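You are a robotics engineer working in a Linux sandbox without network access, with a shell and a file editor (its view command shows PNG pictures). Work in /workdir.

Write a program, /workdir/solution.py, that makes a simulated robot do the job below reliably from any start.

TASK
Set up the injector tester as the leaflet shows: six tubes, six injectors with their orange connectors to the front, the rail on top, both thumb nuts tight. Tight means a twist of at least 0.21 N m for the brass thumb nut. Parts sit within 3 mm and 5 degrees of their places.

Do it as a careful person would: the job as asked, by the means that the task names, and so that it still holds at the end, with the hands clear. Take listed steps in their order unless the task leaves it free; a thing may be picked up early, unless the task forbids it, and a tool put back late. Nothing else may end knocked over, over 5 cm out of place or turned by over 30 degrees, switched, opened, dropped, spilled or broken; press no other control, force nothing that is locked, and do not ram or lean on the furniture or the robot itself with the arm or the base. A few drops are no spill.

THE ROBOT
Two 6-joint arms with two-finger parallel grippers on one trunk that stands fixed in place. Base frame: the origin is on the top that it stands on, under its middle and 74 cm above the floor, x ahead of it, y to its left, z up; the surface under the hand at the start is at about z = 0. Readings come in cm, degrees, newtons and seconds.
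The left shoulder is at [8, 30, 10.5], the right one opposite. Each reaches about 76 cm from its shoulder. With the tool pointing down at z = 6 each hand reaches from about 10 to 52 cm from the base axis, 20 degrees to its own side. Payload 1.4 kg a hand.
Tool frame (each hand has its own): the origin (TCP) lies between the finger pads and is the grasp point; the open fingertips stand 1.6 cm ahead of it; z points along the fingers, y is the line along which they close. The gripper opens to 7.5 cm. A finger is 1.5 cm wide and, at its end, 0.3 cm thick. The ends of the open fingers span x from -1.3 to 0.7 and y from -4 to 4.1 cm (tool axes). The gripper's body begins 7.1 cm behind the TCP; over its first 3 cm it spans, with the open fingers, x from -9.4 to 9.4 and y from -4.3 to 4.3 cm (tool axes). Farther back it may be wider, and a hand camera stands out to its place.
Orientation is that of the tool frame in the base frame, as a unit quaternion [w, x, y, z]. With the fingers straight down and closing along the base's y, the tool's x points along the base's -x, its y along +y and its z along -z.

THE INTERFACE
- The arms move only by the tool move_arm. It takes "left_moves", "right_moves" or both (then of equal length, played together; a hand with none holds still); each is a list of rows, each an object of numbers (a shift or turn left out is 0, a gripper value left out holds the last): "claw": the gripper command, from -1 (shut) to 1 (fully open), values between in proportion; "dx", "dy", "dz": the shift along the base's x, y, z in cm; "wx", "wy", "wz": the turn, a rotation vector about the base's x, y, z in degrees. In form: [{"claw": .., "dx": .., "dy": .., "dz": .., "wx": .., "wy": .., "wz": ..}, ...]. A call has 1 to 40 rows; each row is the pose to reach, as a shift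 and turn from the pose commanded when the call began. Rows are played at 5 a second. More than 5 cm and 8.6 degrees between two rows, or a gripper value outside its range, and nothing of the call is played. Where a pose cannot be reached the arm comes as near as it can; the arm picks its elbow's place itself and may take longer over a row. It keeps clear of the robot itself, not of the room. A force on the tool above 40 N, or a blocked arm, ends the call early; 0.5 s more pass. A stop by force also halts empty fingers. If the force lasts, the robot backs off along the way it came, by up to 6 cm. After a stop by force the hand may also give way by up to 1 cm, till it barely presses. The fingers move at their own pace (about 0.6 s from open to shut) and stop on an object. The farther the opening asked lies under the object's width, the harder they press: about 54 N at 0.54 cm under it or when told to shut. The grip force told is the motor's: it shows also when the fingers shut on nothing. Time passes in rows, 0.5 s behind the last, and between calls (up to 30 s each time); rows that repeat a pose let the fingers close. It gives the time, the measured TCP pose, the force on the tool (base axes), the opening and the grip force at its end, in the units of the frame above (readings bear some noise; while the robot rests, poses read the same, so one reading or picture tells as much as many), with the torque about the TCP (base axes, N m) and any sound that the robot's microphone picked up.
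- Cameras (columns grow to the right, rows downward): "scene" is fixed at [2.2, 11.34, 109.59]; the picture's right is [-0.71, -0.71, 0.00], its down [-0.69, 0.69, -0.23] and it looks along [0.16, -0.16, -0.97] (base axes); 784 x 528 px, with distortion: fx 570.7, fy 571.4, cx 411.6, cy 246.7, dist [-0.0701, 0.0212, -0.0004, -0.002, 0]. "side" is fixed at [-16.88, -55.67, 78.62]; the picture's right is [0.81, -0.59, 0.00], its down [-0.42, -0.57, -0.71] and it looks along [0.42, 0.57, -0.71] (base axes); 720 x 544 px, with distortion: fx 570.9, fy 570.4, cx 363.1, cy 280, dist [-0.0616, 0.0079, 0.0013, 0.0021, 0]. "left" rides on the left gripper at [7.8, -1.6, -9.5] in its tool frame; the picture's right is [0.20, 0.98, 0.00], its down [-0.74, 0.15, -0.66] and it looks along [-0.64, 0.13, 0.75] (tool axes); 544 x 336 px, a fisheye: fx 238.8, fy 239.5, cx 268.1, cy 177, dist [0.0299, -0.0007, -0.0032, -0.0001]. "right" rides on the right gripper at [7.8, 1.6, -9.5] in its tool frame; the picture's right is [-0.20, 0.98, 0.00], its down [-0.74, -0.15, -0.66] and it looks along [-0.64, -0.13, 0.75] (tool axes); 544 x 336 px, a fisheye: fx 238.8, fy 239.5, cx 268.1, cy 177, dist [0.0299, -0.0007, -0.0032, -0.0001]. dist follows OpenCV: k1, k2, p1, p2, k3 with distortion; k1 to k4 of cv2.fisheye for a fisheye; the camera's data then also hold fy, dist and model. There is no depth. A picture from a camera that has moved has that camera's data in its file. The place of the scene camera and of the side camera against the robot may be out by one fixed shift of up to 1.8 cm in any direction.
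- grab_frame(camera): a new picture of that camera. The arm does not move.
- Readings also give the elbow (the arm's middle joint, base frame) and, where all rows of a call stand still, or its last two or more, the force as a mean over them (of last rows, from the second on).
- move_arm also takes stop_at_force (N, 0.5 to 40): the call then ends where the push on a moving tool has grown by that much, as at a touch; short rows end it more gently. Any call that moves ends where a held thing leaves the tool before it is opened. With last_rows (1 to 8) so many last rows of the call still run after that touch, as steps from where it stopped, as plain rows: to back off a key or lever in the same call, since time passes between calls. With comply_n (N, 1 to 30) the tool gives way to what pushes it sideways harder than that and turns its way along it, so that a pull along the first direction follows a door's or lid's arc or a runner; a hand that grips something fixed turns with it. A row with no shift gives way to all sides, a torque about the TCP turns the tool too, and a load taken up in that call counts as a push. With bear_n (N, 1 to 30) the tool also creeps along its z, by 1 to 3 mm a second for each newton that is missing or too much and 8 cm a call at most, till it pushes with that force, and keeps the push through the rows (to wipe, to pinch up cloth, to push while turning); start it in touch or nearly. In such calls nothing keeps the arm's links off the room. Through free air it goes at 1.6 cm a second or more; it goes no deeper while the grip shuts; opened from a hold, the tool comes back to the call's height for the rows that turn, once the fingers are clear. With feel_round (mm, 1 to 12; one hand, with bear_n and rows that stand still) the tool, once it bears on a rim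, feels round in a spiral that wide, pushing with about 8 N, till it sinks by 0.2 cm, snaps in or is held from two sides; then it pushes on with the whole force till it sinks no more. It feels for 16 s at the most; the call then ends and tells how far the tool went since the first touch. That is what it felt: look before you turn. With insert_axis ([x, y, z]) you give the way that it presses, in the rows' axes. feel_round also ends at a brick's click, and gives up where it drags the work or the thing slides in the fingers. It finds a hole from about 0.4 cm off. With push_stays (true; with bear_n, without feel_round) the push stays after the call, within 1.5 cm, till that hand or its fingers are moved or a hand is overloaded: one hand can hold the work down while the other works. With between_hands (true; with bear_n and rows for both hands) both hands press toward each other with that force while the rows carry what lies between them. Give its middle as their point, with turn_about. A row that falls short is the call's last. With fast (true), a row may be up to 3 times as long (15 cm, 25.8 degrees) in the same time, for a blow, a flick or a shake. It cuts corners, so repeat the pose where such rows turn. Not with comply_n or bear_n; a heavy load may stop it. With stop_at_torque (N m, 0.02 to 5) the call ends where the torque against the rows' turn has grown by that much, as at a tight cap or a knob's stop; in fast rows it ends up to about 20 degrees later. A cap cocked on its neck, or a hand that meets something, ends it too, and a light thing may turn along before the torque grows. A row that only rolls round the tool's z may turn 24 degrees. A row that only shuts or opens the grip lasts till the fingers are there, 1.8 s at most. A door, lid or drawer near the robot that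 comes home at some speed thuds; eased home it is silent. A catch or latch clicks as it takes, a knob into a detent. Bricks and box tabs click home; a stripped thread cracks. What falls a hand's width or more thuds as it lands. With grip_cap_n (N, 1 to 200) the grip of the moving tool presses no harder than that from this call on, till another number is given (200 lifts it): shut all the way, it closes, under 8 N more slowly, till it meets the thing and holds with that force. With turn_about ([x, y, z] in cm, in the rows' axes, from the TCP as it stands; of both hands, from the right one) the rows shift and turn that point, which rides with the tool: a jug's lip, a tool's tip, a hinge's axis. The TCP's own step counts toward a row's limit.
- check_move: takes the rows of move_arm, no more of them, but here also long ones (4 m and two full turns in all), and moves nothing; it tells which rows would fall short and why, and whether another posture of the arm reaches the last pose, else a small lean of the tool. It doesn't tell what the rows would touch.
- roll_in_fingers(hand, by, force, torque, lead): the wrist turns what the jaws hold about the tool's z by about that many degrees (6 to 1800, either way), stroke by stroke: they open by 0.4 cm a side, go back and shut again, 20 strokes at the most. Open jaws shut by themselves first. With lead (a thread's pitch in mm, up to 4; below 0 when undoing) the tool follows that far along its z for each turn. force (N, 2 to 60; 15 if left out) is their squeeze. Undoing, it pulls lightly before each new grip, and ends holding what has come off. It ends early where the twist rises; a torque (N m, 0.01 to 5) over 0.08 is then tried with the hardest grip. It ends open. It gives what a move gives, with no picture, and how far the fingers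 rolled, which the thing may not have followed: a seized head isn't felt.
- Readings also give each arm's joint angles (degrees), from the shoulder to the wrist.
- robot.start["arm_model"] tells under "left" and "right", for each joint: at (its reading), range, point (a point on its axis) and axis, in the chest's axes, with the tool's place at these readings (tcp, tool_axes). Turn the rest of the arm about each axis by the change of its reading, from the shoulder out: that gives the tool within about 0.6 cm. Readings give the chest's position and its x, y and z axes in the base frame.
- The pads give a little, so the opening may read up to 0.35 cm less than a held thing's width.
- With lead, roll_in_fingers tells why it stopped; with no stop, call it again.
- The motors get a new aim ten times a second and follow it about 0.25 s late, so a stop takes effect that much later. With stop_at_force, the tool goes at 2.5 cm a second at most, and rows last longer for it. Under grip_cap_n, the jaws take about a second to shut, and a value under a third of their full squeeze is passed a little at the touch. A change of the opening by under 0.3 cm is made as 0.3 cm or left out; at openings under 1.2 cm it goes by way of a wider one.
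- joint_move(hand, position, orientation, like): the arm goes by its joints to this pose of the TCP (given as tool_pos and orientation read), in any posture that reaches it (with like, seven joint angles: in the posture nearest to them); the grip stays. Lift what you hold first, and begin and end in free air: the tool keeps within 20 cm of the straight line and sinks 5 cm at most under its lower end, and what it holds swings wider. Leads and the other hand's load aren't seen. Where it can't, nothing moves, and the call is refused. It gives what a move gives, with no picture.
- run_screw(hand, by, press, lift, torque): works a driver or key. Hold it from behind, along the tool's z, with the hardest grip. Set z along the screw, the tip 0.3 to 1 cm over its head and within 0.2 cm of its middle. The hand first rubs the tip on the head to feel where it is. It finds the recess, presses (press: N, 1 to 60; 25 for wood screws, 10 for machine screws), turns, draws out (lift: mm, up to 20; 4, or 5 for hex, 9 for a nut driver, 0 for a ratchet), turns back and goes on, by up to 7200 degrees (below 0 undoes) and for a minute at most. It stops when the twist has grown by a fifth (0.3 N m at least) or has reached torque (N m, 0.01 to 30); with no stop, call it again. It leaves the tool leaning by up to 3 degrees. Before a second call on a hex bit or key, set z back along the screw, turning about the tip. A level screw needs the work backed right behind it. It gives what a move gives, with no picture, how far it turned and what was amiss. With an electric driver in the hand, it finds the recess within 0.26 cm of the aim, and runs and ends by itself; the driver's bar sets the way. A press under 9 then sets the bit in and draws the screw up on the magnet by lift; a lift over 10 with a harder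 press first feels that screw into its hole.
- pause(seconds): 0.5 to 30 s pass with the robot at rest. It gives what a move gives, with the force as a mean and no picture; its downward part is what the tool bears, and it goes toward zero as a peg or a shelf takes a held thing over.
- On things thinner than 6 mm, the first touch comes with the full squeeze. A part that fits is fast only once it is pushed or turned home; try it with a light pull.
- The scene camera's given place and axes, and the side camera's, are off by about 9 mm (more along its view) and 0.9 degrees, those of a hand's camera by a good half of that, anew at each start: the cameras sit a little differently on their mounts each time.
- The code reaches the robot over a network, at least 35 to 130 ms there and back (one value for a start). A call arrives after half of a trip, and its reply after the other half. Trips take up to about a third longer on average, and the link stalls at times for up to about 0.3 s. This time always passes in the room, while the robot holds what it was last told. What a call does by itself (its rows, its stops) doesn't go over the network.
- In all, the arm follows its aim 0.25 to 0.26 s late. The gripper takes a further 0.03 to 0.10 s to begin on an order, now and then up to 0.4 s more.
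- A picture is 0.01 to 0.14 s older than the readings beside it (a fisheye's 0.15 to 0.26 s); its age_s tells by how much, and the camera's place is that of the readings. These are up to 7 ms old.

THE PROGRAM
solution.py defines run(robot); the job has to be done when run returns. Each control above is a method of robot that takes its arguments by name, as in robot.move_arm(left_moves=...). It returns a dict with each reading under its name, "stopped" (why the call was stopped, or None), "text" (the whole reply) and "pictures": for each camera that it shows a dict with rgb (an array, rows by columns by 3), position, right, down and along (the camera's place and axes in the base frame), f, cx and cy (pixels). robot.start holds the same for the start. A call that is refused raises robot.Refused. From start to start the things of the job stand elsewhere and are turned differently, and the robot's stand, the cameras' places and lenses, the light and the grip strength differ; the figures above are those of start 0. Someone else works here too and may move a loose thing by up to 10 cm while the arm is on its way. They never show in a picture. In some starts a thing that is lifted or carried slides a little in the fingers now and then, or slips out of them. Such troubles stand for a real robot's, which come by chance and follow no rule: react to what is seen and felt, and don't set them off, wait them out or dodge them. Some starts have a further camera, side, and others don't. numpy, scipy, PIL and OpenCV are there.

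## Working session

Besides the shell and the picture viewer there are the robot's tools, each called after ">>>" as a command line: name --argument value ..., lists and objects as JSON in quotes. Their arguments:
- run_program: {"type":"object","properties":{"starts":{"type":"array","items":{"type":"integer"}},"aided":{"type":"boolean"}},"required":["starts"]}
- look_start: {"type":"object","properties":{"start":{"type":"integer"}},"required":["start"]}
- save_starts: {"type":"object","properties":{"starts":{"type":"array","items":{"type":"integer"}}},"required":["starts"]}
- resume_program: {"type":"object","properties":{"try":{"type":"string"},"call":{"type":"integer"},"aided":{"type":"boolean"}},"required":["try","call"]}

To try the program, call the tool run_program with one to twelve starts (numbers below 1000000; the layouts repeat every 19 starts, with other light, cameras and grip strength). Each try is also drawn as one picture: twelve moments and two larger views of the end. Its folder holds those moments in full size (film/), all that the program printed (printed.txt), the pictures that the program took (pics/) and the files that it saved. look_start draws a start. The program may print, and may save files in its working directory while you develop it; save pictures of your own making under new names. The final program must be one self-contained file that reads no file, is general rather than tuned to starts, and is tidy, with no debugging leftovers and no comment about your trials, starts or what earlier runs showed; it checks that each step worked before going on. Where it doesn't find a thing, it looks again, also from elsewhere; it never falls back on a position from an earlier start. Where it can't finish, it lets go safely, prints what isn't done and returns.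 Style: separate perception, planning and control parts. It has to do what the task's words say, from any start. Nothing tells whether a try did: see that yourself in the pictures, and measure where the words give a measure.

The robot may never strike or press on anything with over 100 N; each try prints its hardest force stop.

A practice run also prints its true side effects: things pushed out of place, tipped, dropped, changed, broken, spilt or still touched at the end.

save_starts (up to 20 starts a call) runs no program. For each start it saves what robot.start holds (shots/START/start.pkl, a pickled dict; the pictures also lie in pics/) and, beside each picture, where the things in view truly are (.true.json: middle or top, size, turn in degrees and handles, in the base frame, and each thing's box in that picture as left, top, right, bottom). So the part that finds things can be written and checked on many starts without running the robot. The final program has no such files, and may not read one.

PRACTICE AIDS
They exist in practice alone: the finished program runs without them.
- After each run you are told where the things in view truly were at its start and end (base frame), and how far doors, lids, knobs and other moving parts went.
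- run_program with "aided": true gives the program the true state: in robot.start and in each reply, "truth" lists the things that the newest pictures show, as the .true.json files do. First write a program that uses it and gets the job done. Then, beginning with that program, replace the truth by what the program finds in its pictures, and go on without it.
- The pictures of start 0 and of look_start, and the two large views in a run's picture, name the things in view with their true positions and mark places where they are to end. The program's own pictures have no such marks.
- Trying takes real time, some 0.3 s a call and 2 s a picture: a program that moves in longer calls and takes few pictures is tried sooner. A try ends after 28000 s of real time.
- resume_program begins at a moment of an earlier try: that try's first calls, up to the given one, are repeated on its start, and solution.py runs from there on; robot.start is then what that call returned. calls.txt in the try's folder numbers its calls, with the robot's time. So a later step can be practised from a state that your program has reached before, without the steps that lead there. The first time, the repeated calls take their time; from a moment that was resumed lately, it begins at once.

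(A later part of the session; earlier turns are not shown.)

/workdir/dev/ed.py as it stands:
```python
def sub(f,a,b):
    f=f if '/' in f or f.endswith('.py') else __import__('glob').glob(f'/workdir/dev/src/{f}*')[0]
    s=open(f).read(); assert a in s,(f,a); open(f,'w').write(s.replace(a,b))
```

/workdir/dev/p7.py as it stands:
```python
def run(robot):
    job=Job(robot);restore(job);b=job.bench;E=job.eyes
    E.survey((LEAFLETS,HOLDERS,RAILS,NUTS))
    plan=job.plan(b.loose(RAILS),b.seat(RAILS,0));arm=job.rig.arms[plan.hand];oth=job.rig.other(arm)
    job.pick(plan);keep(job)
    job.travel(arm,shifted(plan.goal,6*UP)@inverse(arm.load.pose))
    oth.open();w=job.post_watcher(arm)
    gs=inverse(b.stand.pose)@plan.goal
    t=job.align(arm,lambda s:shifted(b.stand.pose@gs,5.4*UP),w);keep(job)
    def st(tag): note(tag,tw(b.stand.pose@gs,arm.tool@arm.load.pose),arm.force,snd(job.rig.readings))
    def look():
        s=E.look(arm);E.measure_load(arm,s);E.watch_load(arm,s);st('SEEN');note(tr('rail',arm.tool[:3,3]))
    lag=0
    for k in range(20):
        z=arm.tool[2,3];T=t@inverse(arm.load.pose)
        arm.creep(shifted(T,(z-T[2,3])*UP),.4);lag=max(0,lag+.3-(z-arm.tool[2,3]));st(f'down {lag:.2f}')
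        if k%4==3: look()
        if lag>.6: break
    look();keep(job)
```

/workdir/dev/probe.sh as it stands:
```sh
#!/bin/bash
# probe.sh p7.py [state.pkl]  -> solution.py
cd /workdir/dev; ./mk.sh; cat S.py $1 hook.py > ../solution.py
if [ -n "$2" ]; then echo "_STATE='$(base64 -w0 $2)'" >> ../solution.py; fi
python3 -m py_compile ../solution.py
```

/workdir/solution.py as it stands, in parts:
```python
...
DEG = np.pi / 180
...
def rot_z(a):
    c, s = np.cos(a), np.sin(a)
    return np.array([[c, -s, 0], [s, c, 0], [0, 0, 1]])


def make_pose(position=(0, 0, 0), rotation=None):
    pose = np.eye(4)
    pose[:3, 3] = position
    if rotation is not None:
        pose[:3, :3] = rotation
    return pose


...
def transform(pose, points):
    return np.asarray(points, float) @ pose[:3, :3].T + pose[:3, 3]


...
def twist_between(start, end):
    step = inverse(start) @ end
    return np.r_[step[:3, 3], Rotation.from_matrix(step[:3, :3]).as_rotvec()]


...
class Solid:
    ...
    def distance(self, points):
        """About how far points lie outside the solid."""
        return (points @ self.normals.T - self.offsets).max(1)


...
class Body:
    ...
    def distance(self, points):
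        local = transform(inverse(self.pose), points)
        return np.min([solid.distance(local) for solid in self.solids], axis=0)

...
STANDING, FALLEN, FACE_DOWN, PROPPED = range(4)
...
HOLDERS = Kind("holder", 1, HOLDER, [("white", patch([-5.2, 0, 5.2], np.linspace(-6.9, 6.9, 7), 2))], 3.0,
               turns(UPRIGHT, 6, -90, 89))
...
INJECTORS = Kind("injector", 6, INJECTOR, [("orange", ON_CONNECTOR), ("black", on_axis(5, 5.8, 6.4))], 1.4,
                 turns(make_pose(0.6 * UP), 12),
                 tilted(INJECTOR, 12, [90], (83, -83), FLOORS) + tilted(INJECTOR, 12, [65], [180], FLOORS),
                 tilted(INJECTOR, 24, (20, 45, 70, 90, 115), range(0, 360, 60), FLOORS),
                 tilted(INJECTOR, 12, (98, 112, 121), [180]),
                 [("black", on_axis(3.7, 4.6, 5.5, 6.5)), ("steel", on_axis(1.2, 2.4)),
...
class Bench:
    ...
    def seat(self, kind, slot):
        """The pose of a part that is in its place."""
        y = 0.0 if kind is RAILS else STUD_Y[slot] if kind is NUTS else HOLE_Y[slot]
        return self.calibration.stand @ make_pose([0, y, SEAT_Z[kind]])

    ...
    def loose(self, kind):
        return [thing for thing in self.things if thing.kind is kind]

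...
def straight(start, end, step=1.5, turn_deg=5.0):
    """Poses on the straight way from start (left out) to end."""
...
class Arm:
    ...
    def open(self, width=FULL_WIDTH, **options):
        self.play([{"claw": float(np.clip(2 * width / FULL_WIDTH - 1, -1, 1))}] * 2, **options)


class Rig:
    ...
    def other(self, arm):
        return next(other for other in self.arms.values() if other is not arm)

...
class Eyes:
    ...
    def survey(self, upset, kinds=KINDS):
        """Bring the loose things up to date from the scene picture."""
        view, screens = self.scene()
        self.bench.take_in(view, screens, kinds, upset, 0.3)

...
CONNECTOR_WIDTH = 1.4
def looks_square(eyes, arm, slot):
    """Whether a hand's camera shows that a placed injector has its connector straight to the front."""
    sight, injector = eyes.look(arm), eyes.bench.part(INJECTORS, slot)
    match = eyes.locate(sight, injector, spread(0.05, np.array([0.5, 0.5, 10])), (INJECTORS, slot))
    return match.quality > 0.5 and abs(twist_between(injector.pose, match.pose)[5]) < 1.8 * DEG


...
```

```bash
cd /workdir/dev; python3 - <<'E'
from ed import sub
sub('57','''        core = transform(pose, kind.core)
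        if any(other.distance(core).min() < 0 or other.distance(body.surface).min() < -2 for other in big):
''','''        if any(other.distance(transform(pose, kind.core)).min() < 0 for other in big):
''')
sub('90','''        """Take the loose things from the scene picture; they are believed unless there are too many of a kind."""
        self.bench.things.clear()
        self.eyes.survey(STANDING)
''','''        """Take the loose things from the scene picture; they are believed unless there are too many of a kind.

        The holder is known by the injectors in it.
        """
        self.bench.things.clear()
        self.eyes.survey(STANDING)
        for holder in self.bench.loose(HOLDERS):
            if all(holder.distance(injector.surface).min() > 1 for injector in self.bench.loose(INJECTORS)):
                self.bench.things.remove(holder)
''')
E
./probe.sh p0.py; rm -rf src_v9; cp -r src src_v9
```

```text
(no output)
```

>>> run_program --starts '[225,1004,1094,1042,1121,1104,1089,1063,1070,1103,1065,1002]' --aided true

```text
start 225: the program ran to its end; ended at 2478 s after 1158 calls; force stops 0; side effects: none; picture: runs/038_start225/film.png
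truly, at the start (base frame, cm): measuring tube middle [17.3, 22.5, 5.0], turned -93.0 degrees; fuel injector middle [25.2, -27.5, 4.0], turned -112.0 degrees; measuring tube middle [28.5, 26.0, 5.0], turned -91.0 degrees; fuel injector middle [23.3, -32.1, 4.0], turned -112.0 degrees; measuring tube middle [20.0, 33.9, 5.0], turned -84.0 degrees; fuel injector middle [21.4, -36.8, 4.0], turned -112.0 degrees; measuring tube middle [42.1, 23.9, 5.0], turned -66.0 degrees; fuel injector middle [31.2, -29.9, 4.0], turned -112.0 degrees; measuring tube middle [35.1, 25.8, 5.0], turned -53.0 degrees; fuel injector middle [29.3, -34.6, 4.0], turned -112.0 degrees; measuring tube middle [33.7, 33.2, 5.0], turned -115.0 degrees; fuel injector middle [27.5, -39.2, 4.0], turned -112.0 degrees; red fuel rail middle [50.0, -5.8, 2.1], turned -93.0 degrees; brass thumb nut middle [41.2, 16.0, 1.0], turned -83.0 degrees; brass thumb nut middle [39.5, -33.5, 1.0], turned -109.0 degrees; injector holder middle [26.8, -33.5, 1.1], turned -112.0 degrees
truly, at the end (base frame, cm): measuring tube middle [31.5, -7.3, 7.0], turned -163.0 degrees; fuel injector middle [30.8, 1.9, 13.8], turned -90.0 degrees; measuring tube middle [31.5, 1.9, 7.0], turned -151.0 degrees; fuel injector middle [30.8, -2.7, 13.8], turned -90.0 degrees; measuring tube middle [31.6, -11.9, 7.0], turned 145.0 degrees; fuel injector middle [30.8, -7.3, 13.8], turned -91.0 degrees; measuring tube middle [31.5, -2.7, 7.0], turned -176.0 degrees; fuel injector middle [30.8, -16.5, 13.8], turned -89.0 degrees; measuring tube middle [31.5, 6.5, 7.0], turned -144.0 degrees; fuel injector middle [30.8, 6.5, 13.8], turned -90.0 degrees; measuring tube middle [31.6, -16.5, 7.0], turned -146.0 degrees; fuel injector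 middle [30.8, -11.9, 13.8], turned -90.0 degrees; red fuel rail middle [31.6, -5.0, 18.0], turned -90.0 degrees; brass thumb nut middle [31.5, 10.2, 19.5], turned -53.0 degrees; brass thumb nut middle [31.5, -20.2, 19.5], turned -40.0 degrees
All steps are carried out.
 [1158] calls 1158 real 3425.13 in calls 2964.05

start 1004: the program ran to its end; ended at 2062 s after 1044 calls; force stops 0; side effects: none; picture: runs/038_start1004/film.png
truly, at the start (base frame, cm): measuring tube middle [17.3, 22.5, 5.0], turned -93.0 degrees; fuel injector middle [25.2, -27.5, 4.0], turned -112.0 degrees; measuring tube middle [28.5, 26.0, 5.0], turned -91.0 degrees; fuel injector middle [23.3, -32.1, 4.0], turned -112.0 degrees; measuring tube middle [20.0, 33.9, 5.0], turned -84.0 degrees; fuel injector middle [21.4, -36.8, 4.0], turned -112.0 degrees; measuring tube middle [42.1, 23.9, 5.0], turned -66.0 degrees; fuel injector middle [31.2, -29.9, 4.0], turned -112.0 degrees; measuring tube middle [35.1, 25.8, 5.0], turned -53.0 degrees; fuel injector middle [29.3, -34.6, 4.0], turned -112.0 degrees; measuring tube middle [33.7, 33.2, 5.0], turned -115.0 degrees; fuel injector middle [27.5, -39.2, 4.0], turned -112.0 degrees; red fuel rail middle [50.0, -5.8, 2.1], turned -93.0 degrees; brass thumb nut middle [41.2, 16.0, 1.0], turned -83.0 degrees; brass thumb nut middle [39.5, -33.5, 1.0], turned -109.0 degrees; injector holder middle [26.8, -33.5, 1.1], turned -112.0 degrees
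truly, at the end (base frame, cm): measuring tube middle [31.5, -2.7, 7.0], turned -163.0 degrees; fuel injector middle [30.8, 1.9, 13.8], turned -91.0 degrees; measuring tube middle [31.5, 6.5, 7.0], turned -172.0 degrees; fuel injector middle [30.8, -7.3, 13.8], turned -90.0 degrees; measuring tube middle [31.5, -7.3, 7.0], turned 136.0 degrees; fuel injector middle [30.8, -16.5, 13.8], turned -90.0 degrees; measuring tube middle [31.5, -16.5, 7.0], turned -156.0 degrees; fuel injector middle [30.8, -11.9, 13.8], turned -90.0 degrees; measuring tube middle [31.5, 1.9, 7.0], turned -55.0 degrees; fuel injector middle [30.7, -2.7, 13.8], turned -90.0 degrees; measuring tube middle [31.5, -11.9, 7.0], turned 145.0 degrees; fuel injector middle [30.8, 6.5, 13.8], turned -90.0 degrees; red fuel rail middle [31.5, -5.0, 18.0], turned -90.0 degrees; brass thumb nut middle [31.5, 10.2, 19.5], turned -2.0 degrees; brass thumb nut middle [31.5, -20.2, 19.5], turned 26.0 degrees
All steps are carried out.
 [1044] calls 1044 real 2800.86 in calls 2484.99

start 1094: the program ran to its end; ended at 2272 s after 1100 calls; force stops 0; side effects: none; picture: runs/038_start1094/film.png
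truly, at the start (base frame, cm): measuring tube middle [39.6, 15.1, 5.0], turned -69.0 degrees; fuel injector middle [17.7, -33.8, 4.0], turned -86.0 degrees; measuring tube middle [21.0, 15.6, 5.0], turned -14.0 degrees; fuel injector middle [18.0, -38.8, 4.0], turned -86.0 degrees; measuring tube middle [26.9, 26.8, 5.0], turned -65.0 degrees; fuel injector middle [18.4, -43.8, 4.0], turned -86.0 degrees; measuring tube middle [45.2, 15.2, 5.0], turned -73.0 degrees; fuel injector middle [24.2, -33.3, 4.0], turned -86.0 degrees; measuring tube middle [37.0, 22.0, 5.0], turned -53.0 degrees; fuel injector middle [24.5, -38.3, 4.0], turned -86.0 degrees; measuring tube middle [25.7, 38.1, 5.0], turned -122.0 degrees; fuel injector middle [24.8, -43.3, 4.0], turned -86.0 degrees; red fuel rail middle [46.4, -8.0, 2.1], turned 71.0 degrees; brass thumb nut middle [47.1, 21.8, 1.0], turned 68.0 degrees; brass thumb nut middle [33.3, -30.4, 1.0], turned -67.0 degrees; injector holder middle [21.8, -38.5, 1.1], turned -86.0 degrees
truly, at the end (base frame, cm): measuring tube middle [31.5, -2.7, 7.0], turned -108.0 degrees; fuel injector middle [30.8, -7.3, 13.8], turned -90.0 degrees; measuring tube middle [31.5, -11.9, 7.0], turned -23.0 degrees; fuel injector middle [30.8, -11.9, 13.8], turned -90.0 degrees; measuring tube middle [31.5, -16.5, 7.0], turned -86.0 degrees; fuel injector middle [30.8, -16.5, 13.8], turned -90.0 degrees; measuring tube middle [31.5, -7.3, 7.0], turned -152.0 degrees; fuel injector middle [30.8, -2.7, 13.8], turned -90.0 degrees; measuring tube middle [31.5, 1.9, 7.0], turned -143.0 degrees; fuel injector middle [30.8, 1.9, 13.8], turned -89.0 degrees; measuring tube middle [31.5, 6.5, 7.0], turned 138.0 degrees; fuel injector middle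 [30.8, 6.5, 13.8], turned -90.0 degrees; red fuel rail middle [31.6, -5.0, 18.0], turned 90.0 degrees; brass thumb nut middle [31.5, 10.2, 19.5], turned 108.0 degrees; brass thumb nut middle [31.5, -20.2, 19.5], turned -90.0 degrees; injector holder middle [21.8, -38.5, 1.1], turned -86.0 degrees
All steps are carried out.
[413] TROUBLE something is not where it was [] [1100] calls 1100 real 2979.02 in calls 2629.13

start 1042: the program ran to its end; ended at 1786 s after 899 calls; force stops 0; side effects: none; picture: runs/038_start1042/film.png
truly, at the start (base frame, cm): measuring tube middle [17.3, 22.5, 5.0], turned -93.0 degrees; fuel injector middle [25.2, -27.5, 4.0], turned -112.0 degrees; measuring tube middle [28.5, 26.0, 5.0], turned -91.0 degrees; fuel injector middle [23.3, -32.1, 4.0], turned -112.0 degrees; measuring tube middle [20.0, 33.9, 5.0], turned -84.0 degrees; fuel injector middle [21.4, -36.8, 4.0], turned -112.0 degrees; measuring tube middle [42.1, 23.9, 5.0], turned -66.0 degrees; fuel injector middle [31.2, -29.9, 4.0], turned -112.0 degrees; measuring tube middle [35.1, 25.8, 5.0], turned -53.0 degrees; fuel injector middle [29.3, -34.6, 4.0], turned -112.0 degrees; measuring tube middle [33.7, 33.2, 5.0], turned -115.0 degrees; fuel injector middle [27.5, -39.2, 4.0], turned -112.0 degrees; red fuel rail middle [50.0, -5.8, 2.1], turned -93.0 degrees; brass thumb nut middle [41.2, 16.0, 1.0], turned -83.0 degrees; brass thumb nut middle [39.5, -33.5, 1.0], turned -109.0 degrees; injector holder middle [26.8, -33.5, 1.1], turned -112.0 degrees
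truly, at the end (base frame, cm): measuring tube middle [31.5, -2.7, 7.0], turned -163.0 degrees; fuel injector middle [30.8, 1.9, 13.8], turned -90.0 degrees; measuring tube middle [31.5, 6.5, 7.0], turned -177.0 degrees; fuel injector middle [30.8, -2.7, 13.8], turned -90.0 degrees; measuring tube middle [31.5, -7.3, 7.0], turned 135.0 degrees; fuel injector middle [30.7, -7.3, 13.8], turned -91.0 degrees; measuring tube middle [31.5, -11.9, 7.0], turned -118.0 degrees; fuel injector middle [30.8, -16.5, 13.8], turned -89.0 degrees; measuring tube middle [31.5, 1.9, 7.0], turned -93.0 degrees; fuel injector middle [30.7, 6.5, 13.8], turned -90.0 degrees; measuring tube middle [31.5, -16.5, 7.0], turned -156.0 degrees; fuel injector middle [30.7, -11.9, 13.8], turned -90.0 degrees; red fuel rail middle [31.5, -5.0, 18.0], turned -90.0 degrees; brass thumb nut middle [31.5, 10.2, 19.5], turned -11.0 degrees; brass thumb nut middle [31.5, -20.2, 19.5], turned -116.0 degrees
All steps are carried out.
 [899] calls 899 real 2340.68 in calls 2029.93

start 1121: the program ran to its end; ended at 1880 s after 974 calls; force stops 0; side effects: none; picture: runs/038_start1121/film.png
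truly, at the start (base frame, cm): measuring tube middle [25.7, 26.5, 5.0], turned 5.0 degrees; fuel injector middle [19.3, -30.2, 4.0], turned -70.0 degrees; measuring tube middle [18.5, 27.0, 5.0], turned -117.0 degrees; fuel injector middle [21.0, -34.9, 4.0], turned -70.0 degrees; measuring tube middle [22.3, 40.7, 5.0], turned -124.0 degrees; fuel injector middle [22.7, -39.6, 4.0], turned -70.0 degrees; measuring tube middle [32.1, 26.5, 5.0], turned -86.0 degrees; fuel injector middle [25.5, -28.0, 4.0], turned -70.0 degrees; measuring tube middle [33.2, 33.7, 5.0], turned 93.0 degrees; fuel injector middle [27.1, -32.7, 4.0], turned -70.0 degrees; measuring tube middle [40.5, 34.3, 5.0], turned -102.0 degrees; fuel injector middle [28.8, -37.4, 4.0], turned -70.0 degrees; red fuel rail middle [46.9, 0.4, 2.1], turned -108.0 degrees; brass thumb nut middle [46.9, 28.0, 1.0], turned 69.0 degrees; brass thumb nut middle [49.8, -22.9, 1.0], turned -113.0 degrees; injector holder middle [24.6, -33.7, 1.1], turned -70.0 degrees
truly, at the end (base frame, cm): measuring tube middle [31.5, 11.5, 7.0], turned 5.0 degrees; fuel injector middle [30.8, -2.3, 13.8], turned -91.0 degrees; measuring tube middle [31.5, -2.3, 7.0], turned 144.0 degrees; fuel injector middle [30.8, -6.9, 13.8], turned -90.0 degrees; measuring tube middle [31.5, 2.3, 7.0], turned -174.0 degrees; fuel injector middle [30.8, 11.5, 13.8], turned -89.0 degrees; measuring tube middle [31.5, -6.9, 7.0], turned -86.0 degrees; fuel injector middle [30.8, 2.3, 13.8], turned -90.0 degrees; measuring tube middle [31.5, -11.5, 7.0], turned 14.0 degrees; fuel injector middle [30.8, -11.4, 13.8], turned -91.0 degrees; measuring tube middle [31.5, 6.9, 7.0], turned 169.0 degrees; fuel injector middle [30.8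, 6.9, 13.8], turned -90.0 degrees; red fuel rail middle [31.5, 0.0, 18.0], turned -90.0 degrees; brass thumb nut middle [31.5, 15.2, 19.5], turned 38.0 degrees; brass thumb nut middle [31.5, -15.2, 19.5], turned -48.0 degrees; injector holder middle [24.5, -33.6, 1.1], turned -70.0 degrees
All steps are carried out.
 [974] calls 974 real 2615.96 in calls 2295.54

start 1104: the program ran to its end; ended at 1890 s after 980 calls; force stops 0; side effects: none; picture: runs/038_start1104/film.png
truly, at the start (base frame, cm): measuring tube middle [17.1, 20.0, 5.0], turned -70.0 degrees; fuel injector middle [29.1, -30.9, 4.0], turned -102.0 degrees; measuring tube middle [27.0, 24.4, 5.0], turned 79.0 degrees; fuel injector middle [28.1, -35.8, 4.0], turned -102.0 degrees; measuring tube middle [25.7, 34.5, 5.0], turned -88.0 degrees; fuel injector middle [27.1, -40.7, 4.0], turned -102.0 degrees; measuring tube middle [33.5, 19.8, 5.0], turned -32.0 degrees; fuel injector middle [35.5, -32.2, 4.0], turned -102.0 degrees; measuring tube middle [46.3, 20.5, 5.0], turned -66.0 degrees; fuel injector middle [34.5, -37.1, 4.0], turned -102.0 degrees; measuring tube middle [42.5, 31.3, 5.0], turned -120.0 degrees; fuel injector middle [33.5, -42.0, 4.0], turned -102.0 degrees; red fuel rail middle [46.8, -6.1, 2.1], turned -104.0 degrees; brass thumb nut middle [45.2, 14.5, 1.0], turned -102.0 degrees; brass thumb nut middle [46.0, -28.0, 1.0], turned -112.0 degrees; injector holder middle [31.8, -36.6, 1.1], turned -102.0 degrees
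truly, at the end (base frame, cm): measuring tube middle [31.5, 6.5, 7.0], turned -102.0 degrees; fuel injector middle [30.7, -2.7, 13.8], turned -90.0 degrees; measuring tube middle [31.5, -16.5, 7.0], turned 69.0 degrees; fuel injector middle [30.8, -11.9, 13.8], turned -90.0 degrees; measuring tube middle [31.5, 1.9, 7.0], turned 162.0 degrees; fuel injector middle [30.8, 1.9, 13.8], turned -90.0 degrees; measuring tube middle [31.5, -2.7, 7.0], turned -135.0 degrees; fuel injector middle [30.8, -16.5, 13.8], turned -89.0 degrees; measuring tube middle [31.5, -7.3, 7.0], turned -66.0 degrees; fuel injector middle [30.8, -7.3, 13.8], turned -90.0 degrees; measuring tube middle [31.5, -11.9, 7.0], turned 120.0 degrees; fuel injector middle [30.8, 6.5, 13.8], turned -89.0 degrees; red fuel rail middle [31.5, -5.0, 18.0], turned -90.0 degrees; brass thumb nut middle [31.5, 10.2, 19.5], turned -13.0 degrees; brass thumb nut middle [31.5, -20.2, 19.5], turned -28.0 degrees
All steps are carried out.
 [980] calls 980 real 2514.82 in calls 2205.77

start 1089: the program ran to its end; ended at 1887 s after 904 calls; force stops 0; side effects: none; picture: runs/038_start1089/film.png
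truly, at the start (base frame, cm): measuring tube middle [24.1, 28.8, 5.0], turned -90.0 degrees; fuel injector middle [24.2, -22.0, 4.0], turned -88.0 degrees; measuring tube middle [21.6, 34.0, 5.0], turned -72.0 degrees; fuel injector middle [24.3, -27.0, 4.0], turned -88.0 degrees; measuring tube middle [28.9, 46.6, 5.0], turned -107.0 degrees; fuel injector middle [24.5, -32.0, 4.0], turned -88.0 degrees; measuring tube middle [40.0, 30.4, 5.0], turned -121.0 degrees; fuel injector middle [30.7, -21.8, 4.0], turned -88.0 degrees; measuring tube middle [47.5, 38.3, 5.0], turned -171.0 degrees; fuel injector middle [30.8, -26.8, 4.0], turned -88.0 degrees; measuring tube middle [34.1, 36.6, 5.0], turned -79.0 degrees; fuel injector middle [31.0, -31.8, 4.0], turned -88.0 degrees; red fuel rail middle [44.7, 9.0, 2.1], turned -98.0 degrees; brass thumb nut middle [47.2, 29.9, 1.0], turned 85.0 degrees; brass thumb nut middle [40.5, -20.9, 1.0], turned -77.0 degrees; injector holder middle [28.1, -26.9, 1.1], turned -88.0 degrees
truly, at the end (base frame, cm): measuring tube middle [31.5, 7.3, 7.0], turned -110.0 degrees; fuel injector middle [30.8, -6.5, 13.8], turned -90.0 degrees; measuring tube middle [31.5, 2.7, 7.0], turned 157.0 degrees; fuel injector middle [30.7, 2.7, 13.8], turned -90.0 degrees; measuring tube middle [31.5, 16.5, 7.0], turned 113.0 degrees; fuel injector middle [30.8, 7.3, 13.8], turned -91.0 degrees; measuring tube middle [31.5, -6.5, 7.0], turned 119.0 degrees; fuel injector middle [30.7, 11.9, 13.8], turned -90.0 degrees; measuring tube middle [31.5, -1.9, 7.0], turned 28.0 degrees; fuel injector middle [30.8, -1.9, 13.8], turned -90.0 degrees; measuring tube middle [31.5, 11.9, 7.0], turned -118.0 degrees; fuel injector middle [30.7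, 16.5, 13.8], turned -90.0 degrees; red fuel rail middle [31.5, 5.0, 18.0], turned -90.0 degrees; brass thumb nut middle [31.5, 20.2, 19.5], turned 36.0 degrees; brass thumb nut middle [31.5, -10.2, 19.5], turned 88.0 degrees
All steps are carried out.
 [904] calls 904 real 2411.85 in calls 2099.45

start 1063: the program ran to its end; ended at 1766 s after 860 calls; force stops 0; side effects: none; picture: runs/038_start1063/film.png
truly, at the start (base frame, cm): measuring tube middle [18.6, 53.1, 5.0], turned -67.0 degrees; fuel injector middle [22.3, 0.3, 4.0], turned -114.0 degrees; measuring tube middle [23.7, 61.6, 5.0], turned -77.0 degrees; fuel injector middle [20.3, -4.3, 4.0], turned -114.0 degrees; measuring tube middle [13.1, 58.8, 5.0], turned -99.0 degrees; fuel injector middle [18.3, -8.9, 4.0], turned -114.0 degrees; measuring tube middle [28.4, 55.2, 5.0], turned 85.0 degrees; fuel injector middle [28.2, -2.3, 4.0], turned -114.0 degrees; measuring tube middle [38.6, 56.6, 5.0], turned -15.0 degrees; fuel injector middle [26.2, -6.9, 4.0], turned -114.0 degrees; measuring tube middle [30.3, 72.6, 5.0], turned -86.0 degrees; fuel injector middle [24.2, -11.5, 4.0], turned -114.0 degrees; red fuel rail middle [40.0, 28.3, 2.1], turned -72.0 degrees; brass thumb nut middle [43.6, 48.7, 1.0], turned -57.0 degrees; brass thumb nut middle [39.6, 6.1, 1.0], turned -114.0 degrees; leaflet middle [58.9, 18.2, 13.3], turned -88.0 degrees
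truly, at the end (base frame, cm): measuring tube middle [26.5, 36.9, 7.0], turned -87.0 degrees; fuel injector middle [25.7, 18.5, 13.8], turned -90.0 degrees; measuring tube middle [26.5, 27.7, 7.0], turned 94.0 degrees; fuel injector middle [25.7, 23.1, 13.8], turned -90.0 degrees; measuring tube middle [26.5, 23.1, 7.0], turned 62.0 degrees; fuel injector middle [25.8, 36.9, 13.8], turned -90.0 degrees; measuring tube middle [26.5, 32.3, 7.0], turned 35.0 degrees; fuel injector middle [25.8, 32.3, 13.8], turned -90.0 degrees; measuring tube middle [26.5, 18.5, 7.0], turned 168.0 degrees; fuel injector middle [25.7, 27.7, 13.8], turned -90.0 degrees; measuring tube middle [26.5, 41.5, 7.0], turned -96.0 degrees; fuel injector middle [25.7, 41.5, 13.8], turned -89.0 degrees; red fuel rail middle [26.5, 30.0, 18.0], turned -90.0 degrees; brass thumb nut middle [26.5, 45.2, 19.5], turned 165.0 degrees; brass thumb nut middle [26.5, 14.8, 19.5], turned -103.0 degrees
All steps are carried out.
 [860] calls 860 real 2349.34 in calls 1985.40

start 1070: the program ran to its end; ended at 2531 s after 1077 calls; force stops 0; side effects: none; picture: runs/038_start1070/film.png
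truly, at the start (base frame, cm): measuring tube middle [24.1, 28.8, 5.0], turned -90.0 degrees; fuel injector middle [24.2, -22.0, 4.0], turned -88.0 degrees; measuring tube middle [21.6, 34.0, 5.0], turned -72.0 degrees; fuel injector middle [24.3, -27.0, 4.0], turned -88.0 degrees; measuring tube middle [28.9, 46.6, 5.0], turned -107.0 degrees; fuel injector middle [24.5, -32.0, 4.0], turned -88.0 degrees; measuring tube middle [40.0, 30.4, 5.0], turned -121.0 degrees; fuel injector middle [30.7, -21.8, 4.0], turned -88.0 degrees; measuring tube middle [47.5, 38.3, 5.0], turned -171.0 degrees; fuel injector middle [30.8, -26.8, 4.0], turned -88.0 degrees; measuring tube middle [34.1, 36.6, 5.0], turned -79.0 degrees; fuel injector middle [31.0, -31.8, 4.0], turned -88.0 degrees; red fuel rail middle [44.7, 9.0, 2.1], turned -98.0 degrees; brass thumb nut middle [47.2, 29.9, 1.0], turned 85.0 degrees; brass thumb nut middle [40.5, -20.9, 1.0], turned -77.0 degrees; injector holder middle [28.1, -26.9, 1.1], turned -88.0 degrees
truly, at the end (base frame, cm): measuring tube middle [31.5, 11.9, 7.0], turned -109.0 degrees; fuel injector middle [30.8, -1.9, 13.8], turned -91.0 degrees; measuring tube middle [31.5, 2.7, 7.0], turned -133.0 degrees; fuel injector middle [30.8, -6.5, 13.8], turned -91.0 degrees; measuring tube middle [31.5, 16.5, 7.0], turned 143.0 degrees; fuel injector middle [30.7, 16.5, 13.8], turned -90.0 degrees; measuring tube middle [31.5, -6.5, 7.0], turned 178.0 degrees; fuel injector middle [30.8, 2.7, 13.8], turned -88.0 degrees; measuring tube middle [31.5, 7.3, 7.0], turned 148.0 degrees; fuel injector middle [30.7, 7.3, 13.8], turned -88.0 degrees; measuring tube middle [31.5, -1.9, 7.0], turned -179.0 degrees; fuel injector middle [30.7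, 11.9, 13.8], turned -90.0 degrees; red fuel rail middle [31.5, 5.0, 18.0], turned -90.0 degrees; brass thumb nut middle [31.5, 20.2, 19.5], turned 75.0 degrees; brass thumb nut middle [31.5, -10.2, 19.5], turned 32.0 degrees
All steps are carried out.
 [1077] calls 1077 real 3159.92 in calls 2523.74

start 1103: the program ran to its end; ended at 2467 s after 1101 calls; force stops 0; side effects: none; picture: runs/038_start1103/film.png
truly, at the start (base frame, cm): measuring tube middle [20.3, 22.6, 5.0], turned -126.0 degrees; fuel injector middle [26.6, -25.2, 4.0], turned -83.0 degrees; measuring tube middle [27.7, 33.5, 5.0], turned -116.0 degrees; fuel injector middle [27.2, -30.2, 4.0], turned -83.0 degrees; measuring tube middle [15.8, 34.4, 5.0], turned 81.0 degrees; fuel injector middle [27.9, -35.2, 4.0], turned -83.0 degrees; measuring tube middle [40.2, 27.4, 5.0], turned 157.0 degrees; fuel injector middle [33.1, -24.4, 4.0], turned -83.0 degrees; measuring tube middle [46.0, 34.2, 5.0], turned -76.0 degrees; fuel injector middle [33.7, -29.4, 4.0], turned -83.0 degrees; measuring tube middle [34.4, 47.6, 5.0], turned -75.0 degrees; fuel injector middle [34.3, -34.3, 4.0], turned -83.0 degrees; red fuel rail middle [45.9, 5.5, 2.1], turned -85.0 degrees; brass thumb nut middle [48.0, 25.8, 1.0], turned -120.0 degrees; brass thumb nut middle [40.9, -21.4, 1.0], turned -86.0 degrees; injector holder middle [31.0, -29.7, 1.1], turned -83.0 degrees
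truly, at the end (base frame, cm): measuring tube middle [31.5, 7.3, 7.0], turned 173.0 degrees; fuel injector middle [30.7, 2.7, 13.8], turned -89.0 degrees; measuring tube middle [31.5, 16.5, 7.0], turned 144.0 degrees; fuel injector middle [30.7, -6.5, 13.8], turned -87.0 degrees; measuring tube middle [31.5, 2.7, 7.0], turned -68.0 degrees; fuel injector middle [30.7, 11.9, 13.8], turned -90.0 degrees; measuring tube middle [31.5, -1.9, 7.0], turned -3.0 degrees; fuel injector middle [30.7, 7.3, 13.8], turned -89.0 degrees; measuring tube middle [31.5, 11.9, 7.0], turned -154.0 degrees; fuel injector middle [30.7, 16.6, 13.8], turned -94.0 degrees; measuring tube middle [31.5, -6.5, 7.0], turned -172.0 degrees; fuel injector middle [30.7, -1.9, 13.8], turned -89.0 degrees; red fuel rail middle [31.5, 5.0, 18.0], turned -90.0 degrees; brass thumb nut middle [31.5, 20.2, 19.5], turned 91.0 degrees; brass thumb nut middle [31.5, -10.2, 19.5], turned -9.0 degrees
All steps are carried out.
[482] TROUBLE something is not where it was []
[686] TROUBLE the right arm stopped: stopped in row 8 (right hand): the held thi [1101] calls 1101 real 3184.26 in calls 2742.88

start 1065: the program ran to its end; ended at 1987 s after 956 calls; force stops 0; side effects: none; picture: runs/038_start1065/film.png
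truly, at the start (base frame, cm): measuring tube middle [20.3, 22.6, 5.0], turned -126.0 degrees; fuel injector middle [26.6, -25.2, 4.0], turned -83.0 degrees; measuring tube middle [27.7, 33.5, 5.0], turned -116.0 degrees; fuel injector middle [27.2, -30.2, 4.0], turned -83.0 degrees; measuring tube middle [15.8, 34.4, 5.0], turned 81.0 degrees; fuel injector middle [27.9, -35.2, 4.0], turned -83.0 degrees; measuring tube middle [40.2, 27.4, 5.0], turned 157.0 degrees; fuel injector middle [33.1, -24.4, 4.0], turned -83.0 degrees; measuring tube middle [46.0, 34.2, 5.0], turned -76.0 degrees; fuel injector middle [33.7, -29.4, 4.0], turned -83.0 degrees; measuring tube middle [34.4, 47.6, 5.0], turned -75.0 degrees; fuel injector middle [34.3, -34.3, 4.0], turned -83.0 degrees; red fuel rail middle [45.9, 5.5, 2.1], turned -85.0 degrees; brass thumb nut middle [48.0, 25.8, 1.0], turned -120.0 degrees; brass thumb nut middle [40.9, -21.4, 1.0], turned -86.0 degrees; injector holder middle [31.0, -29.7, 1.1], turned -83.0 degrees
truly, at the end (base frame, cm): measuring tube middle [31.5, 7.3, 7.0], turned 174.0 degrees; fuel injector middle [30.7, -1.9, 13.8], turned -90.0 degrees; measuring tube middle [31.5, -1.9, 7.0], turned 84.0 degrees; fuel injector middle [30.7, 2.7, 13.8], turned -89.0 degrees; measuring tube middle [31.5, 2.7, 7.0], turned -58.0 degrees; fuel injector middle [30.7, 11.9, 13.8], turned -90.0 degrees; measuring tube middle [31.5, 11.9, 7.0], turned 40.0 degrees; fuel injector middle [30.7, -6.5, 13.8], turned -91.0 degrees; measuring tube middle [31.5, -6.5, 7.0], turned 174.0 degrees; fuel injector middle [30.7, 7.3, 13.8], turned -90.0 degrees; measuring tube middle [31.5, 16.5, 7.0], turned 134.0 degrees; fuel injector middle [30.7,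 16.5, 13.8], turned -91.0 degrees; red fuel rail middle [31.5, 5.0, 18.0], turned -90.0 degrees; brass thumb nut middle [31.5, 20.2, 19.5], turned -151.0 degrees; brass thumb nut middle [31.5, -10.2, 19.6], turned 66.0 degrees
All steps are carried out.
 [956] calls 956 real 2621.80 in calls 2290.41

start 1002: the program ran to its end; ended at 1809 s after 953 calls; force stops 0; side effects: none; picture: runs/038_start1002/film.png
truly, at the start (base frame, cm): measuring tube middle [21.8, -1.3, 5.0], turned -67.0 degrees; fuel injector middle [24.6, -53.5, 4.0], turned -106.0 degrees; measuring tube middle [29.1, 2.1, 5.0], turned -91.0 degrees; fuel injector middle [23.2, -58.3, 4.0], turned -106.0 degrees; measuring tube middle [26.6, 14.4, 5.0], turned 61.0 degrees; fuel injector middle [21.9, -63.1, 4.0], turned -106.0 degrees; measuring tube middle [43.6, 2.5, 5.0], turned -68.0 degrees; fuel injector middle [30.9, -55.3, 4.0], turned -106.0 degrees; measuring tube middle [37.7, 3.1, 5.0], turned -168.0 degrees; fuel injector middle [29.5, -60.1, 4.0], turned -106.0 degrees; measuring tube middle [35.2, 15.8, 5.0], turned -83.0 degrees; fuel injector middle [28.1, -64.9, 4.0], turned -106.0 degrees; red fuel rail middle [43.4, -20.8, 2.1], turned -99.0 degrees; brass thumb nut middle [51.8, 2.7, 1.0], turned -114.0 degrees; brass thumb nut middle [43.9, -52.7, 1.0], turned -113.0 degrees; leaflet middle [62.6, -28.9, 13.3], turned -85.0 degrees
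truly, at the end (base frame, cm): measuring tube middle [31.5, -13.5, 7.0], turned -105.0 degrees; fuel injector middle [30.7, -18.1, 13.8], turned -90.0 degrees; measuring tube middle [31.5, -36.5, 7.0], turned -90.0 degrees; fuel injector middle [30.7, -36.5, 13.8], turned -90.0 degrees; measuring tube middle [31.5, -18.1, 7.0], turned 91.0 degrees; fuel injector middle [30.7, -13.5, 13.8], turned -90.0 degrees; measuring tube middle [31.5, -22.7, 7.0], turned -59.0 degrees; fuel injector middle [30.7, -27.3, 13.8], turned -90.0 degrees; measuring tube middle [31.5, -31.9, 7.0], turned -137.0 degrees; fuel injector middle [30.7, -31.9, 13.8], turned -90.0 degrees; measuring tube middle [31.5, -27.3, 7.0], turned -73.0 degrees; fuel injector middle [30.8, -22.7, 13.8], turned -90.0 degrees; red fuel rail middle [31.5, -25.0, 18.0], turned 90.0 degrees; brass thumb nut middle [31.5, -40.2, 19.5], turned -125.0 degrees; brass thumb nut middle [31.5, -9.8, 19.5], turned -45.0 degrees; injector holder middle [26.9, -59.3, 1.1], turned -106.0 degrees
All steps are carried out.
 [953] calls 953 real 2507.72 in calls 2198.03
```

```bash
cd /workdir; cat dev/src/87_square.py | cut -c1-200; tail -45 runs/038_start1103/notes.txt | grep -v "post\| look\|stroke" | cut -c1-170 | head -24; cd dev; ./final.sh; python3 lint.py
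```

```text
# ======================================================================================
# Control: squaring the connectors
# ======================================================================================

CONNECTOR_WIDTH = 1.4


def looks_square(eyes, arm, slot):
    """Whether a hand's camera shows that a placed injector has its connector straight to the front."""
    sight, injector = eyes.look(arm), eyes.bench.part(INJECTORS, slot)
    match = eyes.locate(sight, injector, spread(0.05, np.array([0.5, 0.5, 10])), (INJECTORS, slot))
    note('SPIN', slot, tw(injector.pose, match.pose)[5], match.quality, 'true', (tr('injector', injector.position + [-.7, 0, 3.4]) or [0, 0])[1] + 90)  #D
    return match.quality > 0.5 and abs(twist_between(injector.pose, match.pose)[5]) < 1.8 * DEG


def square_connector(scout, slot):
    """An injector may turn under the rail. If it has, pinch its connector: the flat pads set it straight.

    Returns whether it is straight; it can only be looked at if no hand reaches it.
    """
    rig, bench = scout.rig, scout.bench
    spaces = [Space(hand, rig.calibration, bench.obstacles((INJECTORS, slot)), parked_berth(hand), PINCH_WIDTH)
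              for hand in HANDS]
    if not (plan := plan_pinch(spaces, bench.seat(INJECTORS, slot))):
        return not scout.inspect([(INJECTORS, slot)])
    arm, pinch = rig.arms[plan[0]], plan[1]
    scout.park(rig.other(arm))
    scout.travel(arm, bench.seat(INJECTORS, slot) @ pinch @ PINCH_BACK)
    arm.open(PINCH_WIDTH)
    for _ in range(3):
        if looks_square(scout.eyes, arm, slot):
            return True
        tool = bench.seat(INJECTORS, slot) @ pinch
        arm.move_to(tool)
        arm.settle(tool, 0.07)
        arm.open(0)
        felt = abs(arm.width - CONNECTOR_WIDTH) < 0.15
        note('SHUT', arm.width, arm.force, tw(tool, arm.tool), tilt_of(pinch) / DEG)  #D
        arm.open(PINCH_WIDTH)
        arm.move_to(tool @ PINCH_BACK)
    if not felt:
        raise Trouble("a connector does not come square")
    return True


[937] twists 0.02 [0.   0.22 0.47 0.54] ([31.5, -10.2, 19.5], 5.0, 0, [18.6, 20.5])
[939] nut 0.47 18.62 ([31.5, -10.2, 19.5], 5.0, 0, [18.6, 20.5]) ([31.5, 5.0, 18.0], -90.0, 0, [16.0, 20.1])
[946] nut 0.77 18.68 ([31.5, 20.2, 19.5], 90.0, 0, [18.6, 20.5]) ([31.5, 5.0, 18.0], -90.0, 0, [16.0, 20.1])
[960] twists 0.01 [0.   0.44 0.2  0.36 0.6 ] ([31.5, 20.2, 19.5], 90.0, 0, [18.6, 20.5])
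[962] nut 0.69 18.69 ([31.5, 20.2, 19.5], 90.0, 0, [18.6, 20.5]) ([31.5, 5.0, 18.0], -90.0, 0, [16.0, 20.1])
[966] SPIN 0 -2.14 0.77 true -4.00
[968] SHUT 1.45 [-0.2  2.   0.5] [ 0.    0.14  0.1  -0.36 -0.09  0.55] 113.00
[971] SPIN 0 -2.80 0.68 true -4.00
[974] SHUT 1.45 [ 1.8  3.2 -0.5] [ 0.08  0.07 -0.03 -0.31 -0.03  0.41] 113.00
[977] SPIN 0 -2.87 0.67 true -4.00
[980] SHUT 1.45 [ 2.7 -0.9  0.1] [ 0.05  0.07  0.02 -0.25 -0.03  0.71] 113.00
[985] SPIN 1 0.70 0.79 true 0.00
[988] SPIN 2 1.68 0.72 true 1.00
[991] SPIN 3 0.99 0.69 true 1.00
[999] SPIN 4 -0.78 0.70 true 1.00
[1002] SPIN 5 0.44 0.71 true 3.00
[1005] nut 0.63 18.64 ([31.5, -10.2, 19.5], 5.0, 0, [18.6, 20.5]) ([31.5, 5.0, 18.0], -90.0, 0, [16.0, 20.1])
[1020] twists 0.03 [0.   0.23 0.13 0.44 0.57 0.51] ([31.5, -10.2, 19.5], -5.0, 0, [18.6, 20.5])
[1031] twists 0.03 [0.   0.58 0.3  0.08 0.36 0.44 0.3  0.2  0.44] ([31.5, -10.2, 19.5], -7.0, 0, [18.6, 20.5])
[1043] twists 0.03 [0.   0.34 0.36 0.15 0.39 0.5  0.38 0.19 0.46] ([31.5, -10.2, 19.5], -8.0, 0, [18.6, 20.5])
[1056] twists 0.03 [0.   0.4  0.37 0.18 0.33 0.52 0.38 0.2  0.42 0.52] ([31.5, -10.2, 19.5], -9.0, 0, [18.6, 20.5])
[1058] nut 0.41 18.61 ([31.5, -10.2, 19.5], -9.0, 0, [18.6, 20.5]) ([31.5, 5.0, 18.0], -90.0, 0, [16.0, 20.1])
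[1065] nut 0.76 18.68 ([31.5, 20.2, 19.5], 91.0, 0, [18.6, 20.5]) ([31.5, 5.0, 18.0], -90.0, 0, [16.0, 20.1])
[1084] twists 0.02 [0.   0.43 0.19 0.36 0.68 0.34 0.16 0.41 0.58] ([31.5, 20.2, 19.5], 91.0, 0, [18.6, 20.5])
2731 ../solution.py
```

```bash
cd /workdir; cp solution.py dev/final_v9.py; python3 - <<'E'
import glob,numpy as np
E=[];out=[]
for f in sorted(glob.glob('runs/02[4-7]_*/notes.txt')+glob.glob('runs/038_*/notes.txt')):
    L=[l.split() for l in open(f) if ' SPIN ' in l or ' SHUT ' in l]
    for i,l in enumerate(L):
        if l[1]=='SPIN' and abs(float(l[6]))<45: E.append((float(l[3]),float(l[4]),float(l[6])))
        if l[1]=='SHUT':
            a=L[i-1];b=L[i+1] if i+1<len(L) and L[i+1][2]==a[2] else ['?']*7
            out.append(f"{f.split('start')[1].split('/')[0]}/{a[2]}: {a[3]}({a[6][:-3]}) w{l[2]} -> {b[3]}({b[6][:-3]})")
E=np.array(E);d=E[:,0]-E[:,2];print(len(E),'err sd',d.std().round(2),np.percentile(d,[0,2,50,98,100]),'q',np.percentile(E[:,1],[0,5,50]));print('; '.join(out))
E
grep "check injector 0\|SPIN 0" runs/038_start1103/notes.txt | cut -c1-150 | head -6
```

```text
323 err sd 1.11 [-3.23   -2.246  -0.33    1.9812  2.47  ] q [0.56 0.62 0.72]
59/0: 2.17(1) w1.39 -> 0.95(0); 61/5: 1.89(1) w1.41 -> 1.81(1); 61/5: 1.81(1) w1.41 -> 1.84(1); 61/5: 1.84(1) w1.41 -> ?(); 62/0: 1.93(1) w1.39 -> 0.30(0); 63/1: 1.96(1) w1.39 -> 1.40(1); 63/5: -2.73(-2) w1.42 -> -2.20(-2); 63/5: -2.20(-2) w1.42 -> -2.67(-2); 63/5: -2.67(-2) w1.42 -> ?(); 66/0: 2.05(1) w1.40 -> 0.48(-1); 73/0: 2.44(1) w1.40 -> 1.24(1); 73/3: -1.80(0) w1.40 -> -0.95(0); 75/0: 2.99(1) w1.41 -> 2.42(1); 75/0: 2.42(1) w1.41 -> 1.75(1); 76/4: -2.37(-1) w1.41 -> -2.30(-1); 76/4: -2.30(-1) w1.40 -> -1.37(-1); 78/4: -1.92(-1) w1.40 -> -1.35(-1); 83/5: -1.83(-1) w1.40 -> -2.71(-1); 83/5: -2.71(-1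) w1.40 -> -2.03(-1); 83/5: -2.03(-1) w1.40 -> ?(); 85/0: 2.91(1) w1.41 -> 1.88(0); 85/0: 1.88(0) w1.41 -> 1.62(0); 85/1: 2.12(0) w1.41 -> 2.21(0); 85/1: 2.21(0) w1.41 -> 2.15(0); 85/1: 2.15(0) w1.41 -> ?(); 85/3: 2.47(0) w1.41 -> 2.56(1); 85/3: 2.56(1) w1.41 -> 2.24(1); 85/3: 2.24(1) w1.41 -> ?(); 85/5: 2.27(1) w1.41 -> 1.75(1); 100/0: 1.82(1) w1.40 -> 1.78(1); 101/5: -1.95(0) w1.40 -> -1.54(0); 103/0: 1.81(1) w1.43 -> 1.87(1); 103/0: 1.87(1) w1.43 -> 2.09(1); 103/0: 2.09(1) w1.40 -> ?(); 104/0: 1.96(0) w1.40 -> 2.06(0); 104/0: 2.06(0) w1.40 -> 1.93(0); 104/0: 1.93(0) w1.40 -> ?(); 107/5: -1.87(-1) w1.40 -> -0.24(0); 108/5: -1.81(0) w1.40 -> -1.96(0); 108/5: -1.96(0) w1.40 -> -1.58(0); 113/0: 2.74(1) w1.40 -> 2.32(1); 113/0: 2.32(1) w1.40 -> 2.85(1); 113/0: 2.85(1) w1.40 -> ?(); 1004/5: -2.06(0) w1.39 -> -1.98(0); 1004/5: -1.98(0) w1.39 -> -0.69(0); 1065/1: -16.45(-18) w1.39 -> 0.36(0); 1070/2: 1.88(3) w1.39 -> 1.85(2); 1070/2: 1.85(2) w1.39 -> 1.13(2); 1070/5: -1.83(-1) w1.39 -> -1.43(-1); 1089/0: -1.95(0) w1.40 -> -1.89(0); 1089/0: -1.89(0) w1.40 -> -2.53(0); 1089/0: -2.53(0) w1.40 -> ?(); 1089/2: -1.94(-1) w1.40 -> -1.66(-1); 1089/3: -2.16(0) w1.40 -> -1.62(0); 1089/5: -1.84(0) w1.40 -> -1.42(0); 1094/2: -2.69(0) w1.40 -> -3.23(0); 1094/2: -3.23(0) w1.40 -> -3.94(-1); 1094/2: -3.94(-1) w1.40 -> ?(); 1094/3: -1.90(0) w1.40 -> -2.19(0); 1094/3: -2.19(0) w1.40 -> -1.93(0); 1094/3: -1.93(0) w1.40 -> ?(); 1094/4: -2.36(0) w1.40 -> -2.16(0); 1094/4: -2.16(0) w1.40 -> -1.25(0); 1103/0: -2.14(-4) w1.45 -> -2.80(-4); 1103/0: -2.80(-4) w1.45 -> -2.87(-4); 1103/0: -2.87(-4) w1.45 -> ?(); 1104/0: 1.97(0) w1.40 -> 1.95(1); 1104/0: 1.95(1) w1.40 -> 2.18(1); 1104/0: 2.18(1) w1.40 -> ?(); 1104/2: -2.06(-1) w1.40 -> -1.44(0); 1104/4: -2.18(0) w1.40 -> -1.49(0); 1104/5: 1.86(1) w1.40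 -> 2.45(1); 1104/5: 2.45(1) w1.40 -> 2.79(1); 1104/5: 2.79(1) w1.40 -> ?(); 1121/3: -1.93(-1) w1.41 -> -1.29(-1); 225/1: 2.10(0) w1.41 -> 1.14(0)
[302] check injector 0 0.94 117 0.68  [ 0.01  0.05 -0.02 -0.23  0.31 -1.58] ([30.7, 16.6, 13.8], -93.0, 0, [10.4, 17.2])
[469] check injector 0 0.89 121 0.68  [ 0.01  0.01  0.01 -0.02  0.15 -1.3 ] ([30.7, 16.6, 13.8], -93.0, 0, [10.4, 17.2])
[542] check injector 0 0.74 80 0.45  [-0.    0.    0.02  0.05  0.04 -1.96] ([30.7, 16.6, 13.8], -93.0, 0, [10.4, 17.2])
[966] SPIN 0 -2.14 0.77 true -4.00
[971] SPIN 0 -2.80 0.68 true -4.00
[977] SPIN 0 -2.87 0.67 true -4.00
```

```bash
cd /workdir/dev; grep -n "PINCH" src/62_grasp.py | head -4 | cut -c1-170; sed -n '/^def plan_pinch/,/^$/p' src/62_grasp.py; python3 - <<'E'
from ed import sub
sub('87','''def looks_square(eyes, arm, slot):
    """Whether a hand's camera shows that a placed injector has its connector straight to the front."""
''','''def connector_turn(eyes, arm, slot):
    """How far a hand's camera shows a placed injector turned from the front, and whether it shows that clearly."""
''')
sub('87','''    return match.quality > 0.5 and abs(twist_between(injector.pose, match.pose)[5]) < 1.8 * DEG
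''','''    return twist_between(injector.pose, match.pose)[5], match.quality > 0.5
''')
sub('87','''
    Returns whether it is straight; it can only be looked at if no hand reaches it.
''','''
    Where the opening shows that it has not come flat, the next pinch aims a little past straight.
    Returns whether it is straight; it can only be looked at if no hand reaches it.
''')
sub('87','''    for _ in range(3):
        if looks_square(scout.eyes, arm, slot):
            return True
        tool = bench.seat(INJECTORS, slot) @ pinch
''','''    excess = 0.0
    for _ in range(3):
        turn, clear = connector_turn(scout.eyes, arm, slot)
        if clear and abs(turn) < 1.8 * DEG:
            return True
        lead = -np.sign(turn) * 3 * DEG if clear and excess > 0.035 else 0.0
        tool = bench.seat(INJECTORS, slot) @ make_pose(rotation=rot_z(lead)) @ pinch
''')
sub('87','felt = abs(arm.width - CONNECTOR_WIDTH) < 0.15','excess = arm.width - CONNECTOR_WIDTH')
sub('87','    if not felt:\n','    if abs(excess) > 0.15:\n')
E
ls ../runs/038_start1103/state* | tail -10 | xargs -n1 basename | tr '\n' ' '
```

```text
154:PINCHES = [tool_pose([x, 0, z], 0, tilt * DEG) @ make_pose([0, 0, -1.6])
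156:PINCH_BACK = make_pose([0, 0, -2.5])
157:PINCH_WIDTH = 3.6
162:    for pinch in PINCHES:
def plan_pinch(spaces, injector):
    """The best hand and pinch for the connector of an injector at a pose, or None."""
    for pinch in PINCHES:
        tool = injector @ pinch
        free = [space for space in spaces if all(space.slack(pose) > 3 and space.gap(pose) > 0.15
                                                 for pose in (tool, tool @ PINCH_BACK))]
        if free:
            return max(free, key=lambda space: space.slack(tool)).hand, pinch
    return None

state0763.pkl state0940.pkl state0963.pkl state0982.pkl state0985.pkl state0988.pkl state0991.pkl state0999.pkl state1002.pkl state1059.pkl 
```

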